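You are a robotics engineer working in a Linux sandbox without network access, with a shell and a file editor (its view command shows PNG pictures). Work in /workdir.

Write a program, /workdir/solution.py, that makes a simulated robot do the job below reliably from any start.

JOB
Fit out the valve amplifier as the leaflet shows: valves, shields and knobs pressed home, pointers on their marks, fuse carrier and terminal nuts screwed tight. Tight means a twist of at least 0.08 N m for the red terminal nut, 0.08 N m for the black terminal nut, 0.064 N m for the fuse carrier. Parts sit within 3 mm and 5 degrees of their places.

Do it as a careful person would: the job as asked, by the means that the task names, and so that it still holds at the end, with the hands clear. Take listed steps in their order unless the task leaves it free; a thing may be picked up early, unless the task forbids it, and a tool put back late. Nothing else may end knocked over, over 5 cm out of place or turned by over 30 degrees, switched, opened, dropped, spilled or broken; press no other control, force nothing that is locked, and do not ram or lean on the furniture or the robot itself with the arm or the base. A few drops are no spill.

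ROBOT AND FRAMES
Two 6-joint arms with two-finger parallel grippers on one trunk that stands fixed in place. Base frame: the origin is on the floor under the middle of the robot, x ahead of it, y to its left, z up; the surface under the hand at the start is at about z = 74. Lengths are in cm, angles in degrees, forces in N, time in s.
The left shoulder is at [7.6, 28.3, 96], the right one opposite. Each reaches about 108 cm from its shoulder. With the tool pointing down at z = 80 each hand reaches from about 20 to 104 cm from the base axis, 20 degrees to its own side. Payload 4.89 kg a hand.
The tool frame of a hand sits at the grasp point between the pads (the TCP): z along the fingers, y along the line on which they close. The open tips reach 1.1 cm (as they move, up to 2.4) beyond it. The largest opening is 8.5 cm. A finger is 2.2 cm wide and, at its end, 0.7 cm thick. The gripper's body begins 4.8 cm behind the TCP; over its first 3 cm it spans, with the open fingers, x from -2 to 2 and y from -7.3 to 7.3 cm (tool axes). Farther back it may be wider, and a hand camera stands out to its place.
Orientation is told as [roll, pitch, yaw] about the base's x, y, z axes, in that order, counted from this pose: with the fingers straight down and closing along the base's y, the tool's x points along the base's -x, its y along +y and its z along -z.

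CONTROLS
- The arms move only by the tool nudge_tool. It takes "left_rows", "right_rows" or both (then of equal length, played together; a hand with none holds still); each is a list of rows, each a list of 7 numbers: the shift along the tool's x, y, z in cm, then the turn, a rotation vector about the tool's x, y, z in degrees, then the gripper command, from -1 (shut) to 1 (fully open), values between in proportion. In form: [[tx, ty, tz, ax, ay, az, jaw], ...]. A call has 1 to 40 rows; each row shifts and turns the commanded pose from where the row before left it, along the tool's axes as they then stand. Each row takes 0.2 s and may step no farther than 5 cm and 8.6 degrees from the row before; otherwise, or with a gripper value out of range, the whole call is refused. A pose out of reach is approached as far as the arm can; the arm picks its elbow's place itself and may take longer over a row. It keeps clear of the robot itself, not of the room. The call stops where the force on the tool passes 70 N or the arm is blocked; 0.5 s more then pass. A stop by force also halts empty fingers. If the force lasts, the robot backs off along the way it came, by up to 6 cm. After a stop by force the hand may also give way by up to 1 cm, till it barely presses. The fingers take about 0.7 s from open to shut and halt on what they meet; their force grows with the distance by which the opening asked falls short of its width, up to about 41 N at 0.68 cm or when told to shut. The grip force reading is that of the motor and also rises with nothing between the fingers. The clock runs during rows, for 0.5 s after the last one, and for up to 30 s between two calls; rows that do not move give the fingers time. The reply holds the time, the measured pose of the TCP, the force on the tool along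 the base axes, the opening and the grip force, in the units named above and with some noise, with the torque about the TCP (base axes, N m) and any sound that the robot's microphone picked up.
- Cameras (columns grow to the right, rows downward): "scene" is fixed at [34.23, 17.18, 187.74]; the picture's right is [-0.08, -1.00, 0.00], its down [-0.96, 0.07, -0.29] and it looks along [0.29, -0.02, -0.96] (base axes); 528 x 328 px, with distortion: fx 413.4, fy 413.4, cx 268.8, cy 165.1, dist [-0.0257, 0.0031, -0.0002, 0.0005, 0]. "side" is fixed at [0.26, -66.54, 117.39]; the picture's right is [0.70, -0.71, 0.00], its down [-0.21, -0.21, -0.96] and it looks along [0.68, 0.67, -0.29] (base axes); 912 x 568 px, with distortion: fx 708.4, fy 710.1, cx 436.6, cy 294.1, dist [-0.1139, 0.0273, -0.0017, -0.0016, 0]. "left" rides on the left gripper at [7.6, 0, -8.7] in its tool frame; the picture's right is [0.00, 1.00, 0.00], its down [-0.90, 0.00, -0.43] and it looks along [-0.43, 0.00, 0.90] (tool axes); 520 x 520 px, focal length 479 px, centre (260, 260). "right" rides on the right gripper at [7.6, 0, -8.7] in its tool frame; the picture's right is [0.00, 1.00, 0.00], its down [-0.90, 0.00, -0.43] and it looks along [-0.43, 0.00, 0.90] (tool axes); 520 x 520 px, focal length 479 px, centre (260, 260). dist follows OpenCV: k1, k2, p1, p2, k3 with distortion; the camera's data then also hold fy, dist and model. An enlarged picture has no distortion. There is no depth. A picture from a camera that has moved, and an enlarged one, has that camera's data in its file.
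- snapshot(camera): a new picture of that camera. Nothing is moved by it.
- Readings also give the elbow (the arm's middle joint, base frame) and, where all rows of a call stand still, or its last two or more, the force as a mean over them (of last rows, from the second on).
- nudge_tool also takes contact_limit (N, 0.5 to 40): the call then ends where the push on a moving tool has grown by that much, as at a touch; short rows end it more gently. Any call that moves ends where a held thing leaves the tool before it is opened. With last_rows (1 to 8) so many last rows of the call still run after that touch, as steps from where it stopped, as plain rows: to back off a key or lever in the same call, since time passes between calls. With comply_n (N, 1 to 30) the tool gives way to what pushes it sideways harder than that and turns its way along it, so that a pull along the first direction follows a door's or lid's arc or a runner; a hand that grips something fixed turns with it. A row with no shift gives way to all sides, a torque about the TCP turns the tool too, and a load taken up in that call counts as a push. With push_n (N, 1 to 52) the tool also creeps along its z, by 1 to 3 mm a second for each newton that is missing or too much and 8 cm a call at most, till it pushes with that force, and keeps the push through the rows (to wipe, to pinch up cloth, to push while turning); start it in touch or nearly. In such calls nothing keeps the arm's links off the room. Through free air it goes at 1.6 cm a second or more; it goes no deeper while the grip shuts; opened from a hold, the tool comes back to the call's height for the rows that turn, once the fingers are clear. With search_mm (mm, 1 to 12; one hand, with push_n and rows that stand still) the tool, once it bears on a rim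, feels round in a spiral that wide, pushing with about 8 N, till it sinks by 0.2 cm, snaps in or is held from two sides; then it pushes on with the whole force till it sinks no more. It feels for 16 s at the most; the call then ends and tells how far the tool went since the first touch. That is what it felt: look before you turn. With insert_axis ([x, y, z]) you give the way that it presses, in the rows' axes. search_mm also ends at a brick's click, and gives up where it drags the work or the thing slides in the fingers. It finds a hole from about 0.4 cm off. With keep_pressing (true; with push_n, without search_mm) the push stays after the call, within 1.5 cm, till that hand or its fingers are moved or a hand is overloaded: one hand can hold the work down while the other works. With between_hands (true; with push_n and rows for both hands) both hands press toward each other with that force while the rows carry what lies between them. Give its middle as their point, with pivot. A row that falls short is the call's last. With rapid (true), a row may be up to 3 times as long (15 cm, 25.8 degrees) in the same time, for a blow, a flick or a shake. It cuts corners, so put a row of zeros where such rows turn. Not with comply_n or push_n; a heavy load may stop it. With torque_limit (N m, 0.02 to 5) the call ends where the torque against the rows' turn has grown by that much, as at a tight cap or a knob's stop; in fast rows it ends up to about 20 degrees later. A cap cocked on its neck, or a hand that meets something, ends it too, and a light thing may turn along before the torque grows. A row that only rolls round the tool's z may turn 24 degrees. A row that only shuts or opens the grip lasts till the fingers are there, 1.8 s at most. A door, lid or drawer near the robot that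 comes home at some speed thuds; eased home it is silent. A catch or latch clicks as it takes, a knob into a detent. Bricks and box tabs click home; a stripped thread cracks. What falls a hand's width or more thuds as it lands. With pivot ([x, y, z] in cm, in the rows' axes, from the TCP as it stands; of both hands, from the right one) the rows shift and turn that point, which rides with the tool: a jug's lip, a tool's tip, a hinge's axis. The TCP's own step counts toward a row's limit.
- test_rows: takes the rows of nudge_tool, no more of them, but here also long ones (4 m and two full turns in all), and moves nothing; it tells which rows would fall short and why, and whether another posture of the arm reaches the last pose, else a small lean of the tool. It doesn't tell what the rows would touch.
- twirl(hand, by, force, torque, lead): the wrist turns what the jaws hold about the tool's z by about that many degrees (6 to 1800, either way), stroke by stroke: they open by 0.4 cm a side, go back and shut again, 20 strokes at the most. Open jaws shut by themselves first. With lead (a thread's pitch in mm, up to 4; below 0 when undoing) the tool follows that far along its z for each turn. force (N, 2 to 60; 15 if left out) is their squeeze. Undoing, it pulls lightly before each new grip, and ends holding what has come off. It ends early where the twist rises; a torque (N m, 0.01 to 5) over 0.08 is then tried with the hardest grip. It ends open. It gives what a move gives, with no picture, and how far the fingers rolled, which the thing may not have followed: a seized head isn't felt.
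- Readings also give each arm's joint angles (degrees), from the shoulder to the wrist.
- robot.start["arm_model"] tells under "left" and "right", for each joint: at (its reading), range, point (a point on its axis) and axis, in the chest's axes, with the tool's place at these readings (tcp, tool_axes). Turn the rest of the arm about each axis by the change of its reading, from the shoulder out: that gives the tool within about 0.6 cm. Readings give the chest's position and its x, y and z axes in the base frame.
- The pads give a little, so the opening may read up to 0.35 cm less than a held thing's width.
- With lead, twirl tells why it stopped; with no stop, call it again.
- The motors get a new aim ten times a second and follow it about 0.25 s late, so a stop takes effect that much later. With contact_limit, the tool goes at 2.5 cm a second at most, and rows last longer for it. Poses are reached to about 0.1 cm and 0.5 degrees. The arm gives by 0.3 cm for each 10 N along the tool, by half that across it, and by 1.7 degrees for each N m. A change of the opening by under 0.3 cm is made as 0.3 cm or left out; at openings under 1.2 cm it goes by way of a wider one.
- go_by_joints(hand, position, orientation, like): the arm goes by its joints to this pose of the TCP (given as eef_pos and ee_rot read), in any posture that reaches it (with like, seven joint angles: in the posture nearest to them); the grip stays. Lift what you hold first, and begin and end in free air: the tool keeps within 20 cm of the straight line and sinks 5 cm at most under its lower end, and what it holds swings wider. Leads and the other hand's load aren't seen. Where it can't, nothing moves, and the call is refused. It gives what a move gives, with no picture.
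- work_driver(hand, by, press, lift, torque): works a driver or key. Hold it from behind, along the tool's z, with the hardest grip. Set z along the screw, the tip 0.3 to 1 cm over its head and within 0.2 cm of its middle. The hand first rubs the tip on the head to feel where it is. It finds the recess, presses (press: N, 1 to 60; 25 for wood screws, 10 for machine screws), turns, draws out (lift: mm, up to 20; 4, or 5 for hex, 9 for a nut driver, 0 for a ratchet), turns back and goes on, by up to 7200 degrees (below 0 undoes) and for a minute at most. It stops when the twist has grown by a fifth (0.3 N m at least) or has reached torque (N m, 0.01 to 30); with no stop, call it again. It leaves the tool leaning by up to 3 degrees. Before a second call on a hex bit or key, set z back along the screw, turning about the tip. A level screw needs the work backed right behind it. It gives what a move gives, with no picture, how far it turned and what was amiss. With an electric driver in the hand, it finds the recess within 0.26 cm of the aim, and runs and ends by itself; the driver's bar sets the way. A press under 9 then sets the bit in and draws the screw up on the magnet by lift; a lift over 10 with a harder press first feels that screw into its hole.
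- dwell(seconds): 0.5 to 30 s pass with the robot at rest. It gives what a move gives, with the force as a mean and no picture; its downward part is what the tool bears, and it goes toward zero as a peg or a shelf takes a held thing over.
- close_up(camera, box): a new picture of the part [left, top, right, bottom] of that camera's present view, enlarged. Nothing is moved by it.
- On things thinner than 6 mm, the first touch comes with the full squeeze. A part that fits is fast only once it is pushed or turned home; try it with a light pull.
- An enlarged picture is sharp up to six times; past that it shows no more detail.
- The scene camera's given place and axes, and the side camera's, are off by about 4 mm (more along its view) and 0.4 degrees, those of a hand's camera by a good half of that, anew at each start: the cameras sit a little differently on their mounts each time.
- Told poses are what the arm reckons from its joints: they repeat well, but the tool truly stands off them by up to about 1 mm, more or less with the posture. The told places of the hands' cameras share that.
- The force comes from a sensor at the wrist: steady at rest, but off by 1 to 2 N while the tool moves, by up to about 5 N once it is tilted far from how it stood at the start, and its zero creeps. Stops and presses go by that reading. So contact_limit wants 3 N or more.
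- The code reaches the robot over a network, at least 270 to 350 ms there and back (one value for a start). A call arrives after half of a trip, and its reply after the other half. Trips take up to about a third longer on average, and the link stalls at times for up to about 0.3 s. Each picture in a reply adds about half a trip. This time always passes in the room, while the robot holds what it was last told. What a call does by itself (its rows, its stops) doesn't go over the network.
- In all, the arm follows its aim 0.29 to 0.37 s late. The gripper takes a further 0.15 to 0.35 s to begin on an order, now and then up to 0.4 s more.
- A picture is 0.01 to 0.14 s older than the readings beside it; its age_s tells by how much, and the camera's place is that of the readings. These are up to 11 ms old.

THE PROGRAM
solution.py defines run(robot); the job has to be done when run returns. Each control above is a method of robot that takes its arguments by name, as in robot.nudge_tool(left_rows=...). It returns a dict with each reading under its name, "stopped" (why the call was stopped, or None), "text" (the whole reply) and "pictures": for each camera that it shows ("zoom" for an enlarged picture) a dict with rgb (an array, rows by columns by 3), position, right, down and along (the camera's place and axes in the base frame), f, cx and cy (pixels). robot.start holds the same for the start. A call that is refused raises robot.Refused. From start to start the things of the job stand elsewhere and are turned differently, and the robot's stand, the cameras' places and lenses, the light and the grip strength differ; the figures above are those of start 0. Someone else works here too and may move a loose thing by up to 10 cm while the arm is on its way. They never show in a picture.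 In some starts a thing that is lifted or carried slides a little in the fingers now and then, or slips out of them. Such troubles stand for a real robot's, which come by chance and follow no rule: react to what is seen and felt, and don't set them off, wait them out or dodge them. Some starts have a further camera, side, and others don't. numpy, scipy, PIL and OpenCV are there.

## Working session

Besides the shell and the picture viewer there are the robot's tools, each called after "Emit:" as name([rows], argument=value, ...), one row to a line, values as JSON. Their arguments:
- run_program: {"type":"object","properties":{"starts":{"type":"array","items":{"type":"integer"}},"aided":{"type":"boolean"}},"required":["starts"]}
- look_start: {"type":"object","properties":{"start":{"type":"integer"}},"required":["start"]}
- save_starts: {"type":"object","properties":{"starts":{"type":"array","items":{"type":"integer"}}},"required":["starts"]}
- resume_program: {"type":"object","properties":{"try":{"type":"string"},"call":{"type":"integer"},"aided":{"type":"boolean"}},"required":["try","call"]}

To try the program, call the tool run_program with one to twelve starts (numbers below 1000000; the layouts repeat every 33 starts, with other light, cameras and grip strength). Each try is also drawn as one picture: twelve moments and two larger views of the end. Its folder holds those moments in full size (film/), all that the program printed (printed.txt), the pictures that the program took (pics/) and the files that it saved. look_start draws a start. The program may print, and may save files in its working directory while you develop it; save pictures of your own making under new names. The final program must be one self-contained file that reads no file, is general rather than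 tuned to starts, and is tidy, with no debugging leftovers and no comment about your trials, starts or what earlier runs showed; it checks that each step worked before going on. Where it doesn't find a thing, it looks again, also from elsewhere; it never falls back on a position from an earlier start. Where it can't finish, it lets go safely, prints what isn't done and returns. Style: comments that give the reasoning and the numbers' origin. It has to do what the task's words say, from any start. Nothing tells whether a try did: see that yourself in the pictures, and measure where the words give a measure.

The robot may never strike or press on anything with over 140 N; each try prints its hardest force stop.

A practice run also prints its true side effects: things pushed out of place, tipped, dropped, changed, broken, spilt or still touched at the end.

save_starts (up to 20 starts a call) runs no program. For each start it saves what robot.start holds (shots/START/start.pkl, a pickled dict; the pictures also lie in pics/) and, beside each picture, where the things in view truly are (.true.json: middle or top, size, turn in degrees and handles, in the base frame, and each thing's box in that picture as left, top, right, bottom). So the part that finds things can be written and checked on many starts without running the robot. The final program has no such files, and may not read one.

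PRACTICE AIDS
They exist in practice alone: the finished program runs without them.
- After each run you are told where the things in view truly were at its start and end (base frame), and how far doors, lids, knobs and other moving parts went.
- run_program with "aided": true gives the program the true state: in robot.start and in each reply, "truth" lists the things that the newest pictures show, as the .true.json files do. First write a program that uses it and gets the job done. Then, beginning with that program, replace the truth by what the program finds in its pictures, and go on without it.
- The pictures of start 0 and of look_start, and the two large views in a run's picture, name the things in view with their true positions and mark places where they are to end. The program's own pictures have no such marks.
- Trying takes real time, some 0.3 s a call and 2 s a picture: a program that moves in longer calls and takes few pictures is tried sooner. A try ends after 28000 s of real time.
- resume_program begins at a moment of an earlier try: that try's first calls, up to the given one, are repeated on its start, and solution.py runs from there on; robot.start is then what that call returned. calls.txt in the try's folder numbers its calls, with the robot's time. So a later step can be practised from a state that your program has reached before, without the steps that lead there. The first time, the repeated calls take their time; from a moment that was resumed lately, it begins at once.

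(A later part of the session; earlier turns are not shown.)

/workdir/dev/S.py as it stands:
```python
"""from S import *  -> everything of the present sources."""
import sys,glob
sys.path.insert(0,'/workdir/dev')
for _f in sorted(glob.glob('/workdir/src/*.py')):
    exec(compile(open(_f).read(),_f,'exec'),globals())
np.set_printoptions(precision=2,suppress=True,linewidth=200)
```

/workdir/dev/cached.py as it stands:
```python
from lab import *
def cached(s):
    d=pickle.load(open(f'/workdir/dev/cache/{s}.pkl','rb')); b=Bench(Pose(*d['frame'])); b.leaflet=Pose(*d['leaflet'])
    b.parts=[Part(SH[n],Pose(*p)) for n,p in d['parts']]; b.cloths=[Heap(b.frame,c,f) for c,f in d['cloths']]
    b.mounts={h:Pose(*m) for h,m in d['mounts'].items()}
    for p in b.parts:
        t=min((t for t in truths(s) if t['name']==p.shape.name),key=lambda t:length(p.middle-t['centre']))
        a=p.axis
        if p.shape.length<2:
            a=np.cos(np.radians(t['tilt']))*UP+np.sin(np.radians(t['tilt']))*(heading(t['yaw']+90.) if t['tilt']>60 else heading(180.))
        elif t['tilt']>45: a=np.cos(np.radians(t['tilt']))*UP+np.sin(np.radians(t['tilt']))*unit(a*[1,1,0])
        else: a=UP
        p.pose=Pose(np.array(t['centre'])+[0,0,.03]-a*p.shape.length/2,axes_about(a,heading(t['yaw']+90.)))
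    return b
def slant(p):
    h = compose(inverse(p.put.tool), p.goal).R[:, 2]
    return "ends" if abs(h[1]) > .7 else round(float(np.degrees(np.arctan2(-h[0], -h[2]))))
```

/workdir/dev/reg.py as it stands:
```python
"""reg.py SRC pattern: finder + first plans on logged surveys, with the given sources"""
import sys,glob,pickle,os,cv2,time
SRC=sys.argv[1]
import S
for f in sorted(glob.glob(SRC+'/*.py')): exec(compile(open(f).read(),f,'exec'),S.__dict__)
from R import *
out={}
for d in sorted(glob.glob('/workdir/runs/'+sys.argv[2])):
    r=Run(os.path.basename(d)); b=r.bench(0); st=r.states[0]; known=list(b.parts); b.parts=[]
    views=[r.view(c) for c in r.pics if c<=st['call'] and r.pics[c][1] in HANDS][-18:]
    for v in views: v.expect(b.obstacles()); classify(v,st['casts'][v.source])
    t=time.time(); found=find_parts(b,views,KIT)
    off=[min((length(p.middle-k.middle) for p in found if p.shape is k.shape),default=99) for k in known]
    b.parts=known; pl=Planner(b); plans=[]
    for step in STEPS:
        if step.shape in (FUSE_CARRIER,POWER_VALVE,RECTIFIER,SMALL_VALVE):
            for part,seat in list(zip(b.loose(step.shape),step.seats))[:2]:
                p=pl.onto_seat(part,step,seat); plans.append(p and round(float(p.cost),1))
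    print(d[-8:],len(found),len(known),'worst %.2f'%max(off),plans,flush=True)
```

```bash
cd /workdir; ls src dev; wc -l src/*; cat dev/build.py
```

```text
dev:
D.py
R.py
S.py
audit.py
ba.py
ba2.pkl
ba2.py
ba3.py
ba4.py
bare.py
build.py
c1.py
c2.py
cache
cached.py
cal005.pkl
chain.py
cl2.py
cl3.py
cloth.py
cmd.py
col.pkl
dr.py
drift.py
drop.py
dry.py
e1.py
e10.py
e2.py
e3.py
e4.py
e5.py
e6.py
e7.py
e7data.py
e8.py
e9.py
ed.py
f30.py
f405.py
fake.py
felt.py
fg.py
fi.py
fsv.py
g.py
ih.py
ih2.py
ins.py
io_.py
kin.py
lab.py
labels.pkl
lib0.py
lib1.py
log.py
lost.py
m.py
mk7.py
mont.py
moved.py
moved2.py
n.py
o1.py
o10.py
o11.py
o12.py
o13.py
o2.py
o3.py
o4.py
o5.py
o6.py
o7.py
o8.py
o9.py
obs.py
off.py
onlyroll.py
opt.py
p1.py
p2.py
pr.py
q1.py
q2.py
q3.py
q4.py
q5.py
r1.py
r2.py
r3.py
r4.py
r5.py
r6.py
reg.py
resume.py
sa.py
scan.py
selfc.py
src_v1
src_v2
src_v3
src_v4
src_v5
src_v6
src_v7
st.py
stuck.py
summ.py
t1.py
t2.py
t3.py
t4.py
t5.py
t6.py
t7.py
t_lean.py
t_rec.py
tilt.py
truth.py
v.py
wo.py
wo2.py
x1.py
x2.py
x3.py
x4.py
x5.py

src:
10_geometry.py
20_robot.py
30_shapes.py
40_bench.py
50_views.py
55_colours.py
60_finding.py
65_parts.py
70_arms.py
75_plans.py
80_looking.py
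85_handling.py
90_job.py
   220 src/10_geometry.py
   135 src/20_robot.py
   165 src/30_shapes.py
   199 src/40_bench.py
   174 src/50_views.py
    54 src/55_colours.py
   197 src/60_finding.py
   329 src/65_parts.py
   300 src/70_arms.py
   343 src/75_plans.py
   246 src/80_looking.py
   222 src/85_handling.py
   142 src/90_job.py
  2726 total
"""Concatenate src/*.py (and optional dev footers) into a file."""
import sys,glob
def source(extra=()):
    parts=[open(f).read().strip('\n') for f in sorted(glob.glob('/workdir/src/*.py'))]+[open(f).read() for f in extra]
    return '\n\n\n'.join(parts)+'\n'
if __name__=='__main__':
    open('/workdir/solution.py','w').write(source(sys.argv[1:]))
    compile(open('/workdir/solution.py').read(),'solution.py','exec')
```

```bash
cd /workdir/dev; time python dry.py 8 2>&1 | tail -20
```

```text
8 left 0 robot time 1319.4 cpu 19
real	0m20.254s
user	0m19.883s
sys	0m0.400s
```

```bash
cd /workdir/dev; time python reg.py /workdir/src '026*' 2>&1 | tail -20
```

```text
start398 15 15 worst 0.20 [None, 0.0, 0.0, 1.0, 0.0, 1.4]
start399 15 15 worst 0.25 [None, 0.0, 0.0, 2.2, 0.0, 1.6]
start402 15 15 worst 0.18 [None, 0.0, 0.0, 3.1, 1.7, 0.9]
start405 15 15 worst 0.08 [None, 0.0, 0.0, 1.3, 1.7, 1.1]
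start408 15 15 worst 0.11 [2.1, 0.0, 0.0, 3.3, 1.3, 2.3]
start412 15 15 worst 0.12 [None, 0.0, 0.0, 1.6, 0.8, 3.0]
start414 15 15 worst 0.11 [None, 0.0, 0.0, 3.4, 0.0, 1.2]
start419 15 15 worst 0.33 [2.0, 0.1, 0.0, 1.2, 3.1, 1.9]
start421 15 15 worst 0.13 [None, 0.0, 0.0, 1.3, 1.9, 1.4]
start423 15 15 worst 0.11 [None, 0.0, 0.0, 2.2, None, 1.3]
start426 15 15 worst 0.19 [2.1, 0.0, 0.0, 3.2, 1.4, 0.0]
start427 15 15 worst 0.26 [1.9, 0.0, 0.0, 3.3, 1.1, 1.2]
real	4m20.782s
user	5m3.123s
sys	0m1.915s
```

```bash
cd /workdir; cat src/10_geometry.py src/20_robot.py src/30_shapes.py
```

```text
"""Fits out the valve amplifier in the order of its leaflet: terminal nuts, fuse carrier,
knobs, small valves, their shields, rectifier, power valves.

The hands' cameras first tour the table. Models of the chassis and of the parts are fitted
to the edges in those pictures, which gives a picture of the bench against which every grip
and every path is checked. Then, seat by seat:

1. The part is measured from close by, and a grip is chosen that suits both where it lies
   and where it goes. If there is none, it is first laid down elsewhere, or freed.
2. Over its seat the held part is measured again, by both hands' cameras, and lined up.
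3. It is lowered by feel, and pushed till it snaps in or screwed till the twist rises.
4. A last look tells whether it is home. Whatever is amiss, or goes wrong on the way, leads
   to a fresh look and another attempt.
"""

from collections import namedtuple
from contextlib import contextmanager, suppress
from dataclasses import dataclass, field, replace
from functools import lru_cache
import itertools

import cv2
import numpy as np
from scipy import ndimage
from scipy.spatial.transform import Rotation

# ----------------------------------------------------------------------------
# Geometry (cm and degrees throughout)
# ----------------------------------------------------------------------------

X, Y, UP = np.eye(3)
HANDS = ("left", "right")
SIDE = {"left": 1.0, "right": -1.0}

# A pose is a position p and a matrix R whose columns are the frame's axes.
# Most functions also take stacks of them.
Pose = namedtuple("Pose", "p R")
IDENTITY = Pose(np.zeros(3), np.eye(3))


class Trouble(Exception):
    """A step did not work; the message says what was seen or felt."""


def unit(v):
    v = np.asarray(v, float)
    return v / np.maximum(np.linalg.norm(v, axis=-1, keepdims=True), 1e-12)


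def length(v):
    return np.linalg.norm(v, axis=-1)


def dot(a, b):
    return np.sum(a * b, axis=-1)


def turn(rotation_vector):
    return Rotation.from_rotvec(rotation_vector, degrees=True).as_matrix()


def turn_between(Ra, Rb):
    """The rotation vector from axes Ra to axes Rb, along the axes Ra."""
    return Rotation.from_matrix(np.swapaxes(Ra, -1, -2) @ Rb).as_rotvec(degrees=True)


def angle(a, b):
    return np.degrees(np.arccos(np.clip(dot(unit(a), unit(b)), -1, 1)))


def heading(degrees):
    a = np.radians(degrees)
    return np.stack([np.cos(a), np.sin(a), np.zeros_like(a)], -1)


def leaning(lean, towards):
    return np.cos(np.radians(lean)) * UP + np.sin(np.radians(lean)) * heading(towards)


def bearing(v):
    return np.degrees(np.arctan2(v[..., 1], v[..., 0]))


def wrap(degrees):
    return (degrees + 180) % 360 - 180


def axes_about(z, hint=UP):
    """Axes with this z, and with x as near to the hint as it can be."""
    x = hint - dot(hint, z)[..., None] * z
    spare = X - z[..., :1] * z
    x = unit(np.where(length(x)[..., None] > 1e-3, x, spare))
    return np.stack([x, np.cross(z, x), z], -1)


def tool_axes(roll, pitch, yaw):
    """The tool's axes for an orientation as the robot tells it."""
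    lean = Rotation.from_euler("xyz", [roll, pitch, yaw], degrees=True).as_matrix()
    return lean @ np.diag([-1.0, 1.0, -1.0])


def place(pose, points):
    """Points given in a frame (or in each of a stack), in the frame's parent."""
    return pose.p[..., None, :] + points @ np.swapaxes(pose.R, -1, -2)


def compose(a, b):
    return Pose(a.p + (a.R @ b.p[..., None])[..., 0], a.R @ b.R)


def inverse(a):
    back = np.swapaxes(a.R, -1, -2)
    return Pose(-(back @ a.p[..., None])[..., 0], back)


def shifted(pose, by):
    return Pose(pose.p + by, pose.R)


def swung(pose, axis, about):
    """The pose turned about a point, the shortest way, till its z is this axis."""
    R = turn(angle(pose.R[:, 2], axis) * unit(np.cross(pose.R[:, 2], axis)))
    return Pose(about + R @ (pose.p - about), R @ pose.R)


def pick_out(poses, index):
    return Pose(poses.p[index], poses.R[index])


def stack(poses):
    return Pose(np.array([a.p for a in poses]), np.array([a.R for a in poses]))


@dataclass
class Solid:
    """A box, or a cylinder about its z, with its half sizes."""
    pose: Pose
    half: np.ndarray
    round: bool = False
    material: str = None

    def distance(self, points):
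        """Signed distance from the surface."""
        q = np.abs((points - self.pose.p) @ self.pose.R)
        if self.round:
            q = [np.hypot(q[..., 0], q[..., 1]) - self.half[0], q[..., 2] - self.half[2]]
        else:
            q = [q[..., k] - self.half[k] for k in range(3)]
        outside = np.sqrt(sum(np.maximum(a, 0) ** 2 for a in q))
        return outside + np.minimum(np.maximum.reduce(q), 0)

    def corners(self):
        return place(self.pose, self.half * np.array(list(itertools.product((-1, 1), repeat=3))))

    def entry(self, eye, rays):
        """At what multiple of its length each ray from the eye meets this solid."""
        o = (eye - self.pose.p) @ self.pose.R
        d = rays @ self.pose.R
        d = np.where(np.abs(d) < 1e-9, 1e-9, d)
        a, b = (-self.half - o) / d, (self.half - o) / d
        enter, leave = np.minimum(a, b).max(-1), np.maximum(a, b).min(-1)
        if self.round:
            dd = d[..., 0] ** 2 + d[..., 1] ** 2
            middle = -(d[..., 0] * o[0] + d[..., 1] * o[1]) / dd
            square = middle ** 2 - (o[0] ** 2 + o[1] ** 2 - self.half[0] ** 2) / dd
            half_chord = np.sqrt(np.maximum(square, 0))
            enter = np.maximum(enter, middle - half_chord)
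            leave = np.minimum(leave, middle + half_chord)
        return np.where((enter < leave) & (leave > 0), enter, np.inf)


class Heap:
    """A soft thing, given by the 1 cm cubes that it fills."""

    def __init__(self, frame, corner, filled):
        self.frame, self.corner = frame, corner
        self.field = ndimage.distance_transform_edt(~filled) - ndimage.distance_transform_edt(filled)
        self.field -= 0.5 * np.sign(self.field)
        ends = box(frame, *np.column_stack([corner, corner + filled.shape]))
        self.pose, self.half = ends.pose, ends.half

    def distance(self, points):
        cells = (points - self.frame.p) @ self.frame.R - self.corner
        return ndimage.map_coordinates(self.field, cells.T, order=1, mode="nearest")


def box(frame, xs, ys, zs, material=None):
    low, high = np.array([xs, ys, zs], float).T
    return Solid(Pose(place(frame, (low + high)[None] / 2)[0], frame.R), (high - low) / 2,
                 material=material)


def cylinder(frame, x, y, radius, zs):
    solid = box(frame, (x - radius, x + radius), (y - radius, y + radius), zs)
    return replace(solid, round=True)


def clearance(solids, centres, radii):
    """Per row of spheres, the least gap to any solid (3 cm counts as far)."""
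    gap = np.full(centres.shape[:-1], 3.0)
    flat = centres.reshape(-1, 3)
    radii = np.broadcast_to(radii, gap.shape).ravel()
    gap = gap.ravel()
    for solid in solids:
        extent = np.abs(solid.pose.R) @ solid.half + 3.0
        near = np.nonzero(np.abs(flat[:, 2] - solid.pose.p[2]) < extent[2] + radii)[0]
        for k in (0, 1):
            near = near[np.abs(flat[near, k] - solid.pose.p[k]) < extent[k] + radii[near]]
        if len(near):
            gap[near] = np.minimum(gap[near], solid.distance(flat[near]) - radii[near])
    return gap.reshape(centres.shape[:-1]).min(-1)


def hidden(solids, eye, points):
    behind = np.zeros(points.shape[:-1], bool)
    for solid in solids:
        behind |= solid.entry(eye, points - eye) < 1
    return behind


# ----------------------------------------------------------------------------
# The robot's shape and kinematics
# ----------------------------------------------------------------------------

# Link lengths, read off robot.start["arm_model"] with all joints at zero. The
# right arm is the mirror image of the left.
SHOULDER = np.array([6.0, 42.0, 96.0])
UPPER_ARM, FOREARM, WRIST_SIDE, WRIST_LINK, WRIST_TO_TCP = 42.5, 39.2, 13.4, 10.0, 24.2
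# The joints' ranges less a few degrees. The elbow stays bent and the fifth joint
# away from 0 and 180, where the arm is singular.
JOINT_LOW = np.array([-165, -90, 9, -60, 22, -171])
JOINT_HIGH = np.array([165, 107, 158, 267, 158, 171])

FULL_OPENING = 8.5
# The hand camera in the tool frame; its axes are right, down and along.
CAMERA = Pose(np.array([7.6, 0, -8.7]),
              np.array([[0, -0.9025, -0.4307], [1, 0, 0], [0, -0.4307, 0.9025]]))
PAD_HALF_WIDTH, PAD_LENGTH, PAD_THICKNESS = 1.1, 3.75, 0.7

Posture = namedtuple("Posture", "joints slack elbow wrist_1 wrist_2 across link")


def posture(hand, pose):
    """Inverse kinematics, elbow up. `slack` is the angle left to the nearest
    joint limit: below zero the pose is out of reach."""
    mirror = np.array([1, SIDE[hand], 1])
    x, z = pose.R[..., 0] * mirror, pose.R[..., 2] * mirror
    wrist_2 = pose.p * mirror - WRIST_TO_TCP * z - SHOULDER
    rho = np.maximum(length(wrist_2[..., :2]), WRIST_SIDE + 1e-6)
    swing = bearing(wrist_2) + np.degrees(np.arcsin(WRIST_SIDE / rho))
    out, across = heading(swing), heading(swing + 90)
    link = unit(np.cross(z, across))
    wrist_1 = wrist_2 - WRIST_LINK * link
    r, h = dot(wrist_1, out), wrist_1[..., 2]
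    cosine = (r * r + h * h - UPPER_ARM ** 2 - FOREARM ** 2) / (2 * UPPER_ARM * FOREARM)
    bend = np.arccos(np.clip(cosine, -1, 1))
    lift = np.arctan2(r, h) - np.arctan2(FOREARM * np.sin(bend),
                                         UPPER_ARM + FOREARM * np.cos(bend))
    joints = np.degrees(np.stack([
        -np.radians(swing), lift, bend,
        lift + bend - np.arctan2(-link[..., 2], dot(link, out)),
        np.arccos(np.clip(-dot(z, across), -1, 1)),
        np.arctan2(dot(x, np.cross(z, link)), -dot(x, link))], -1))
    slack = np.minimum(joints - JOINT_LOW, JOINT_HIGH - joints).min(-1)
    # With its broad side to the wrist, the gripper meets that 17 degrees sooner.
    slack = np.minimum(slack, JOINT_HIGH[4] - 17 * np.sin(np.radians(joints[..., 5])) ** 2 - joints[..., 4])
    elbow = UPPER_ARM * (np.sin(lift)[..., None] * out + np.cos(lift)[..., None] * UP)
    return Posture(joints, slack, *[(a + SHOULDER) * mirror for a in (elbow, wrist_1, wrist_2)],
                   across * mirror, link * mirror)


def tool_pose(hand, joints):
    """Forward kinematics, the inverse of `posture`."""
    mirror = np.array([1, SIDE[hand], 1])
    out, across = heading(-joints[..., 0]), heading(90 - joints[..., 0])
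    _, lift, bend, q4, q5, q6 = np.radians(np.moveaxis(joints, -1, 0))[..., None]
    link = np.cos(lift + bend - q4) * out - np.sin(lift + bend - q4) * UP
    z = np.sin(q5) * np.cross(across, link) - np.cos(q5) * across
    x = np.sin(q6) * np.cross(z, link) - np.cos(q6) * link
    p = SHOULDER - WRIST_SIDE * across + WRIST_LINK * link + WRIST_TO_TCP * z
    for reach, lean in ((UPPER_ARM, lift), (FOREARM, lift + bend)):
        p = p + reach * (np.sin(lean) * out + np.cos(lean) * UP)
    x, z = x * mirror, z * mirror
    return Pose(p * mirror, np.stack([x, np.cross(z, x), z], -1))


def arm_spheres(hand, pose):
    """Spheres round the elbow, forearm and wrist housings: centres and radii."""
    a = posture(hand, pose)
    forearm_end = a.wrist_1 + (WRIST_SIDE - 0.7) * a.across
    centres = [a.elbow + k * (forearm_end - a.elbow) for k in np.linspace(0, 1, 6)]
    centres += [a.wrist_1 + 5 * a.across, a.wrist_1, a.wrist_1 - 2 * a.link, a.wrist_2,
                a.wrist_2 - 2 * pose.R[..., 2]]
    return np.stack(centres, -2), np.array([7.5, 5.5, 5, 5, 5, 5.5, 5, 5, 5, 5, 5])


def tip_reach(opening):
    """How far the tips reach beyond the TCP: the fingers swing on 5.7 cm links,
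    from 1.1 cm when open to 2.4 cm when nearly shut."""
    sideways = 3.72 - (FULL_OPENING - opening) / 2
    return np.sqrt(5.7 ** 2 - sideways ** 2) - 3.24


def hand_spheres(opening):
    """Spheres that fill the hand, in the tool frame: centres and radii. The
    sizes are the data sheet's, and the rest is taken from a side view."""
    y, tip = opening / 2, tip_reach(opening)
    finger = [(x, y + t, tip, 0) for x in (-1.05, 1.05) for t in (0, PAD_THICKNESS)]
    finger += [(x, y + 0.35, tip - d, 0.35) for x in (-0.75, 0, 0.75) for d in (0.35, 1.1)]
    finger += [(x, y + 0.35, tip - d, 0.35) for x in (-0.75, 0.75) for d in (1.9, 2.7, 3.4)]
    finger += [(x, y + 0.95, tip - d, 0.38) for x in (-0.55, 0.55) for d in (0.95, 2, 3)]
    for x in (-0.9, 0.9):
        finger += [(x, y + 0.9, tip - 4.5, 0.85), (x, y + 2.0, tip - 4.9, 0.8),
                   (x, y / 2 + 4.0, tip - 6.9, 1.0), (x, y / 4 + 5.3, tip - 9.2, 1.1),
                   (x, y / 2 + 1.1, tip - 6.8, 0.9)]
    body = [(x, side, -6.0, 1.2) for x in (-0.8, 0.8) for side in (-1.2, 1.2)]
    # The gripper's base is 10.5 cm across from 8 cm behind the TCP on.
    body += [(4.35 * np.cos(a), 4.35 * np.sin(a), -8.9, 0.95) for a in np.arange(16) * np.pi / 8]
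    body += [(0, 0, -13, 5.3), (0, 0, -17, 4.5), (0, 0, -20, 4.0)]
    body += [(6.2, 0, -11.4, 1.1), (8.1, -0.4, -9.9, 1.75), (8.1, 0.4, -9.9, 1.75)]
    spheres = np.array(finger + [(x, -side, z, r) for x, side, z, r in finger] + body)
    return spheres[:, :3], spheres[:, 3]


def finger_solids(tool, opening):
    """The fingers as boxes, to tell what they hide from the hand's camera."""
    y, tip = opening / 2, tip_reach(opening)
    solids = []
    for side in (-1, 1):
        for half, near, far, zs in ((1.15, 0.0, 0.75, (tip - 4.0, tip + 0.05)),
                                    (1.05, 0.6, 1.45, (tip - 4.0, tip - 0.5)),
                                    (2.0, -0.1, 3.5, (-9.0, tip - 3.9))):
            solids.append(box(tool, (-half, half), sorted((side * (y + near), side * (y + far))), zs))
    return solids


def rod(start, end, radius):
    frame = Pose(start, axes_about(unit(end - start)))
    return cylinder(frame, 0, 0, radius, (0, length(end - start)))


def arm_solids(hand, pose, opening):
    """One arm and its hand, as obstacles to the other arm and to its view."""
    a = posture(hand, pose)
    forearm_end = a.wrist_1 + WRIST_SIDE * a.across
    shoulder, z = SHOULDER * [1, SIDE[hand], 1], pose.R[:, 2]
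    # The upper arm runs beside the line from shoulder to elbow, as far off as the wrist is.
    beside, beyond = -WRIST_SIDE * a.across, 7 * unit(a.elbow - shoulder)
    return [rod(shoulder, a.elbow, 9.0), rod(shoulder + beside - beyond, a.elbow + beside + beyond, 9.0),
            rod(a.elbow - 7 * unit(forearm_end - a.elbow), forearm_end, 6.5),
            rod(forearm_end + 5 * a.across, a.wrist_1 - 5 * a.across, 5.5),
            rod(a.wrist_1 - 6 * a.link, a.wrist_2 + 5 * a.link, 5.0),
            rod(a.wrist_2 - 6 * z, pose.p - 8 * z, 5.0),
            box(pose, (-2, 2), (-7, 7), (-9.5, -4.8)),
            box(pose, (2, 10), (-2.2, 2.2), (-12.5, -8))] + finger_solids(pose, opening)
# ----------------------------------------------------------------------------
# What the things look like
# ----------------------------------------------------------------------------

# All parts and their seats are bodies of revolution, described along s, the
# height above their foot. The sizes are measured in enlarged pictures.
Section = namedtuple("Section", "s0 s1 r0 r1 material")
TINTS = ["grey", "dark", "dim", "steel", "red", "brown", "wood", "strange"]


class Shape:
    """A stack of sections, and the circles (s, r) that show as edges on it.
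    Through a valve's glass show its dim anode and the mirror inside its dome."""

    def __init__(self, name, sections, circles, within=()):
        self.name = name
        self.sections = [Section(*a) for a in sections]
        pieces = self.sections + [Section(*a) for a in within]
        self.opaque = [a for a in pieces if a.material not in ("glass", "dome", "pins")]
        self.length = self.sections[-1].s1
        self.radius = max(max(a.r0, a.r1) for a in self.sections)
        self.large, self.stubby = self.length > 6, self.length < 2
        # From above it is taken by its topmost straight stretch: the fingertips'
        # height there, and its width.
        top = [a for a in self.sections if a.r0 == a.r1][-1]
        self.handle, self.handle_width = max(top.s0 + 0.2, top.s1 - 2.3), 2 * top.r0
        # Edge samples, about 0.45 cm apart: s, r, and the angle round the axis
        # (circles) or the slope and the side (flanks).
        self.circle_points = np.array([
            (s, r, a) for s, r in circles
            for a in np.linspace(-np.pi, np.pi, 4 * max(3, round(3.5 * r)), endpoint=False)])
        self.flank_points = np.array([
            (s0 + k * (s1 - s0), r0 + k * (r1 - r0), (r1 - r0) / (s1 - s0), side)
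            for s0, s1, r0, r1, material in pieces if material not in ("pins", "dome", "dim")
            for k in middles(max(2, round((s1 - s0) / 0.45))) for side in (-1, 1)])
        # Points well inside, and the tint that any picture should have there.
        inside = [(0.8 * r0 * heading(90.0 * k + 360 * share) + (s0 + share * (s1 - s0)) * UP,
                   TINTS.index(material)) for s0, s1, r0, _, material in pieces if material in TINTS
                  for share in middles(max(2, round((s1 - s0) / 0.7))) for k in range(4)]
        self.inside, self.inside_tints = (np.array([a[k] for a in inside]) for k in (0, 1))

    def radius_at(self, s):
        for s0, s1, r0, r1, _ in self.sections:
            if s <= s1:
                break
        return r0 + (r1 - r0) * np.clip((s - s0) / (s1 - s0), 0, 1)

    def edges(self, foot, axis, eye):
        """Points on the edges as seen from the eye, their tangents, and which
        of them the shape does not hide itself. Takes stacks of feet and axes."""
        frame = Pose(foot, axes_about(axis, eye - foot))
        away = np.maximum(dot(eye - foot, frame.R[..., 0]), 1e-3)[..., None]
        above = dot(eye - foot, axis)[..., None]

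        s, r, a = self.circle_points.T
        circles = (r * np.cos(a), r * np.sin(a), s, -np.sin(a), np.cos(a), 0, True)
        # A flank is where the surface's tangent plane passes through the eye.
        s, r, slope, side = self.flank_points.T
        grazing = (r + slope * (above - s)) / away
        cos = np.clip(grazing, -1, 1)
        sin = side * np.sqrt(1 - cos * cos)
        flanks = (r * cos, r * sin, s, slope * cos, slope * sin, 1, np.abs(grazing) < 1)
        size = foot.shape[:-1] + (len(self.circle_points),)
        x, y, z, tx, ty, tz, seen = (
            np.concatenate([np.broadcast_to(a, size), np.broadcast_to(b, cos.shape)], -1)
            for a, b in zip(circles, flanks))

        dx, dz = away - x, above - z
        dz = np.where(np.abs(dz) < 1e-6, 1e-6, dz)
        for s0, s1, r0, r1, _ in self.opaque:
            a, b = (s0 + 0.01 - z) / dz, (s1 - 0.01 - z) / dz
            enter, leave = np.maximum(np.minimum(a, b), 0), np.maximum(a, b)
            t = np.clip((y * y - x * dx) / (dx * dx + y * y), enter, leave)
            radius = r0 + (r1 - r0) * np.clip((z + t * dz - s0) / (s1 - s0), 0, 1)
            inside = np.hypot(x + t * dx, y - t * y) < radius - 0.02
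            seen = seen & ~(inside & (leave > enter))
        back = np.swapaxes(frame.R, -1, -2)
        return place(frame, np.stack([x, y, z], -1)), np.stack([tx, ty, tz], -1) @ back, seen


def middles(count):
    return (np.arange(count) + 0.5) / count


POWER_SOCKET = Shape("socket", [(0, 1.2, 1.77, 1.77, "white")], [(1.2, 1.77), (1.2, 0.98)])
SMALL_SOCKET = Shape("socket", [(0, 0.9, 1.19, 1.19, "white")], [(0.9, 1.19), (0.9, 0.56)])
FUSE_HOLDER = Shape("holder", [(0, 2.2, 0.88, 0.88, "dark")], [(0, 0.88), (2.2, 0.88), (2.2, 0.29)])
POST = Shape("post", [(0, 0.75, 0.97, 0.97, "dark"), (0.75, 2.2, 0.2, 0.2, "steel")],
             [(0, 0.97), (0.75, 0.97), (2.2, 0.2)])
SHAFT = Shape("shaft", [(0, 0.3, 0.5, 0.5, "steel"), (0.3, 1.35, 0.3, 0.3, "steel"),
                        (1.35, 1.6, 0.3, 0.08, "steel")], [(1.6, 0.08)])

POWER_VALVE = Shape(
    "power valve",
    [(0, 1.1, 0.95, 0.95, "pins"), (1.1, 3.35, 1.63, 1.63, "dark"), (3.35, 8.6, 1.45, 1.45, "glass"),
     (8.6, 9.3, 1.45, 1.05, "dome"), (9.3, 9.7, 1.05, 0.3, "dome")],
    [(1.1, 1.63), (3.35, 1.63), (3.98, 1.16), (7.62, 1.16), (8.6, 1.34)],
    [(4.1, 7.5, 0.55, 0.55, "dim"), (8.6, 9.2, 1.34, 0.98, "mirror")])
RECTIFIER = Shape(
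    "rectifier valve",
    [(0, 1.1, 0.95, 0.95, "pins"), (1.1, 3.35, 1.63, 1.63, "brown"), (3.35, 6.97, 1.44, 2.09, "glass"),
     (6.97, 8.93, 2.09, 1.5, "glass"), (8.93, 9.9, 1.5, 1.5, "glass"), (9.9, 10.9, 1.5, 0.6, "dome")],
    [(1.1, 1.63), (3.35, 1.63), (3.98, 1.2), (8.52, 1.2), (9.79, 1.39)],
    [(4.1, 8.4, 0.55, 0.55, "dim"), (9.8, 10.4, 1.39, 0.92, "mirror")])
SMALL_VALVE = Shape(
    "small valve",
    [(0, 0.7, 0.55, 0.55, "pins"), (0.7, 4.5, 1.05, 1.05, "glass"), (4.5, 5.4, 1.05, 0.4, "dome")],
    [(1.0, 1.04), (1.39, 0.85), (4.3, 0.88), (5.4, 0.36)],
    [(1.5, 4.0, 0.45, 0.45, "dim"), (4.5, 5.4, 0.9, 0.36, "mirror")])
SHIELD_HOLE = 0.58
SHIELD = Shape("valve shield", [(0, 6.2, 1.385, 1.385, "steel")],
               [(0, 1.385), (0, 1.245), (6.2, 1.385), (6.2, SHIELD_HOLE)])
POINTER_HEIGHT, POINTER_HALF_WIDTH = 1.85, 0.1
KNOB = Shape("pointer knob", [(0, 1.8, 1.235, 1.235, "dark")], [(0, 1.235), (1.77, 1.195)])
RED_NUT, BLACK_NUT = (
    Shape(name + " terminal nut", [(0, 0.4, 0.7, 0.7, material), (0.4, 1.5, 0.98, 0.98, material)],
          [(0, 0.7), (0, 0.33), (0.4, 0.98), (1.5, 0.98), (1.5, 0.33)])
    for name, material in (("red", "red"), ("black", "dark")))
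FUSE_CARRIER = Shape("fuse carrier", [(0, 2.0, 0.265, 0.265, "steel"), (2.0, 3.4, 0.885, 0.885, "grey")],
                     [(0, 0.265), (2.0, 0.885), (3.4, 0.85)])


@dataclass(eq=False)
class Part:
    """A part and its pose: at its foot, z along it, and x along a knob's pointer."""
    shape: Shape
    pose: Pose
    seat: object = None  # once it stands on it
    fast: bool = False  # once it was heard to snap in, or felt to be tight
    doubtful: bool = False  # while a shadow or an edge may have been taken for it

    @property
    def axis(self):
        return self.pose.R[:, 2]

    @property
    def middle(self):
        return self.pose.p + self.axis * self.shape.length / 2

    @property
    def top(self):
        return self.pose.p + self.axis * self.shape.length

    @property
    def lies(self):
        return abs(self.axis[2]) < 0.5

    def flipped(self):
        return replace(self, pose=Pose(self.top, self.pose.R * [1, -1, -1]))

    def solids(self):
        """Cylinders; a cone is cut into slices that differ by 1.5 mm at most."""
        solids = []
        for s0, s1, r0, r1, _ in self.shape.sections:
            cuts = np.linspace(0, 1, 2 + min(int(abs(r1 - r0) / 0.15), int((s1 - s0) / 0.6)))
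            solids += [cylinder(self.pose, 0, 0, r0 + (a + b) / 2 * (r1 - r0),
                                (s0 + a * (s1 - s0), s0 + b * (s1 - s0))) for a, b in zip(cuts, cuts[1:])]
        return solids

    def spheres(self):
        """Small spheres that line its surface."""
        centres = [(min(r0, r1) - 0.25) * heading(a) + s * UP for s0, s1, r0, r1, _ in self.shape.sections
                   for s in np.linspace(s0 + 0.2, s1 - 0.2, 2 + int((s1 - s0) / 1.5))
                   for a in middles(6) * 360]
        return place(self.pose, np.array(centres)), np.full(len(centres), 0.25)
```

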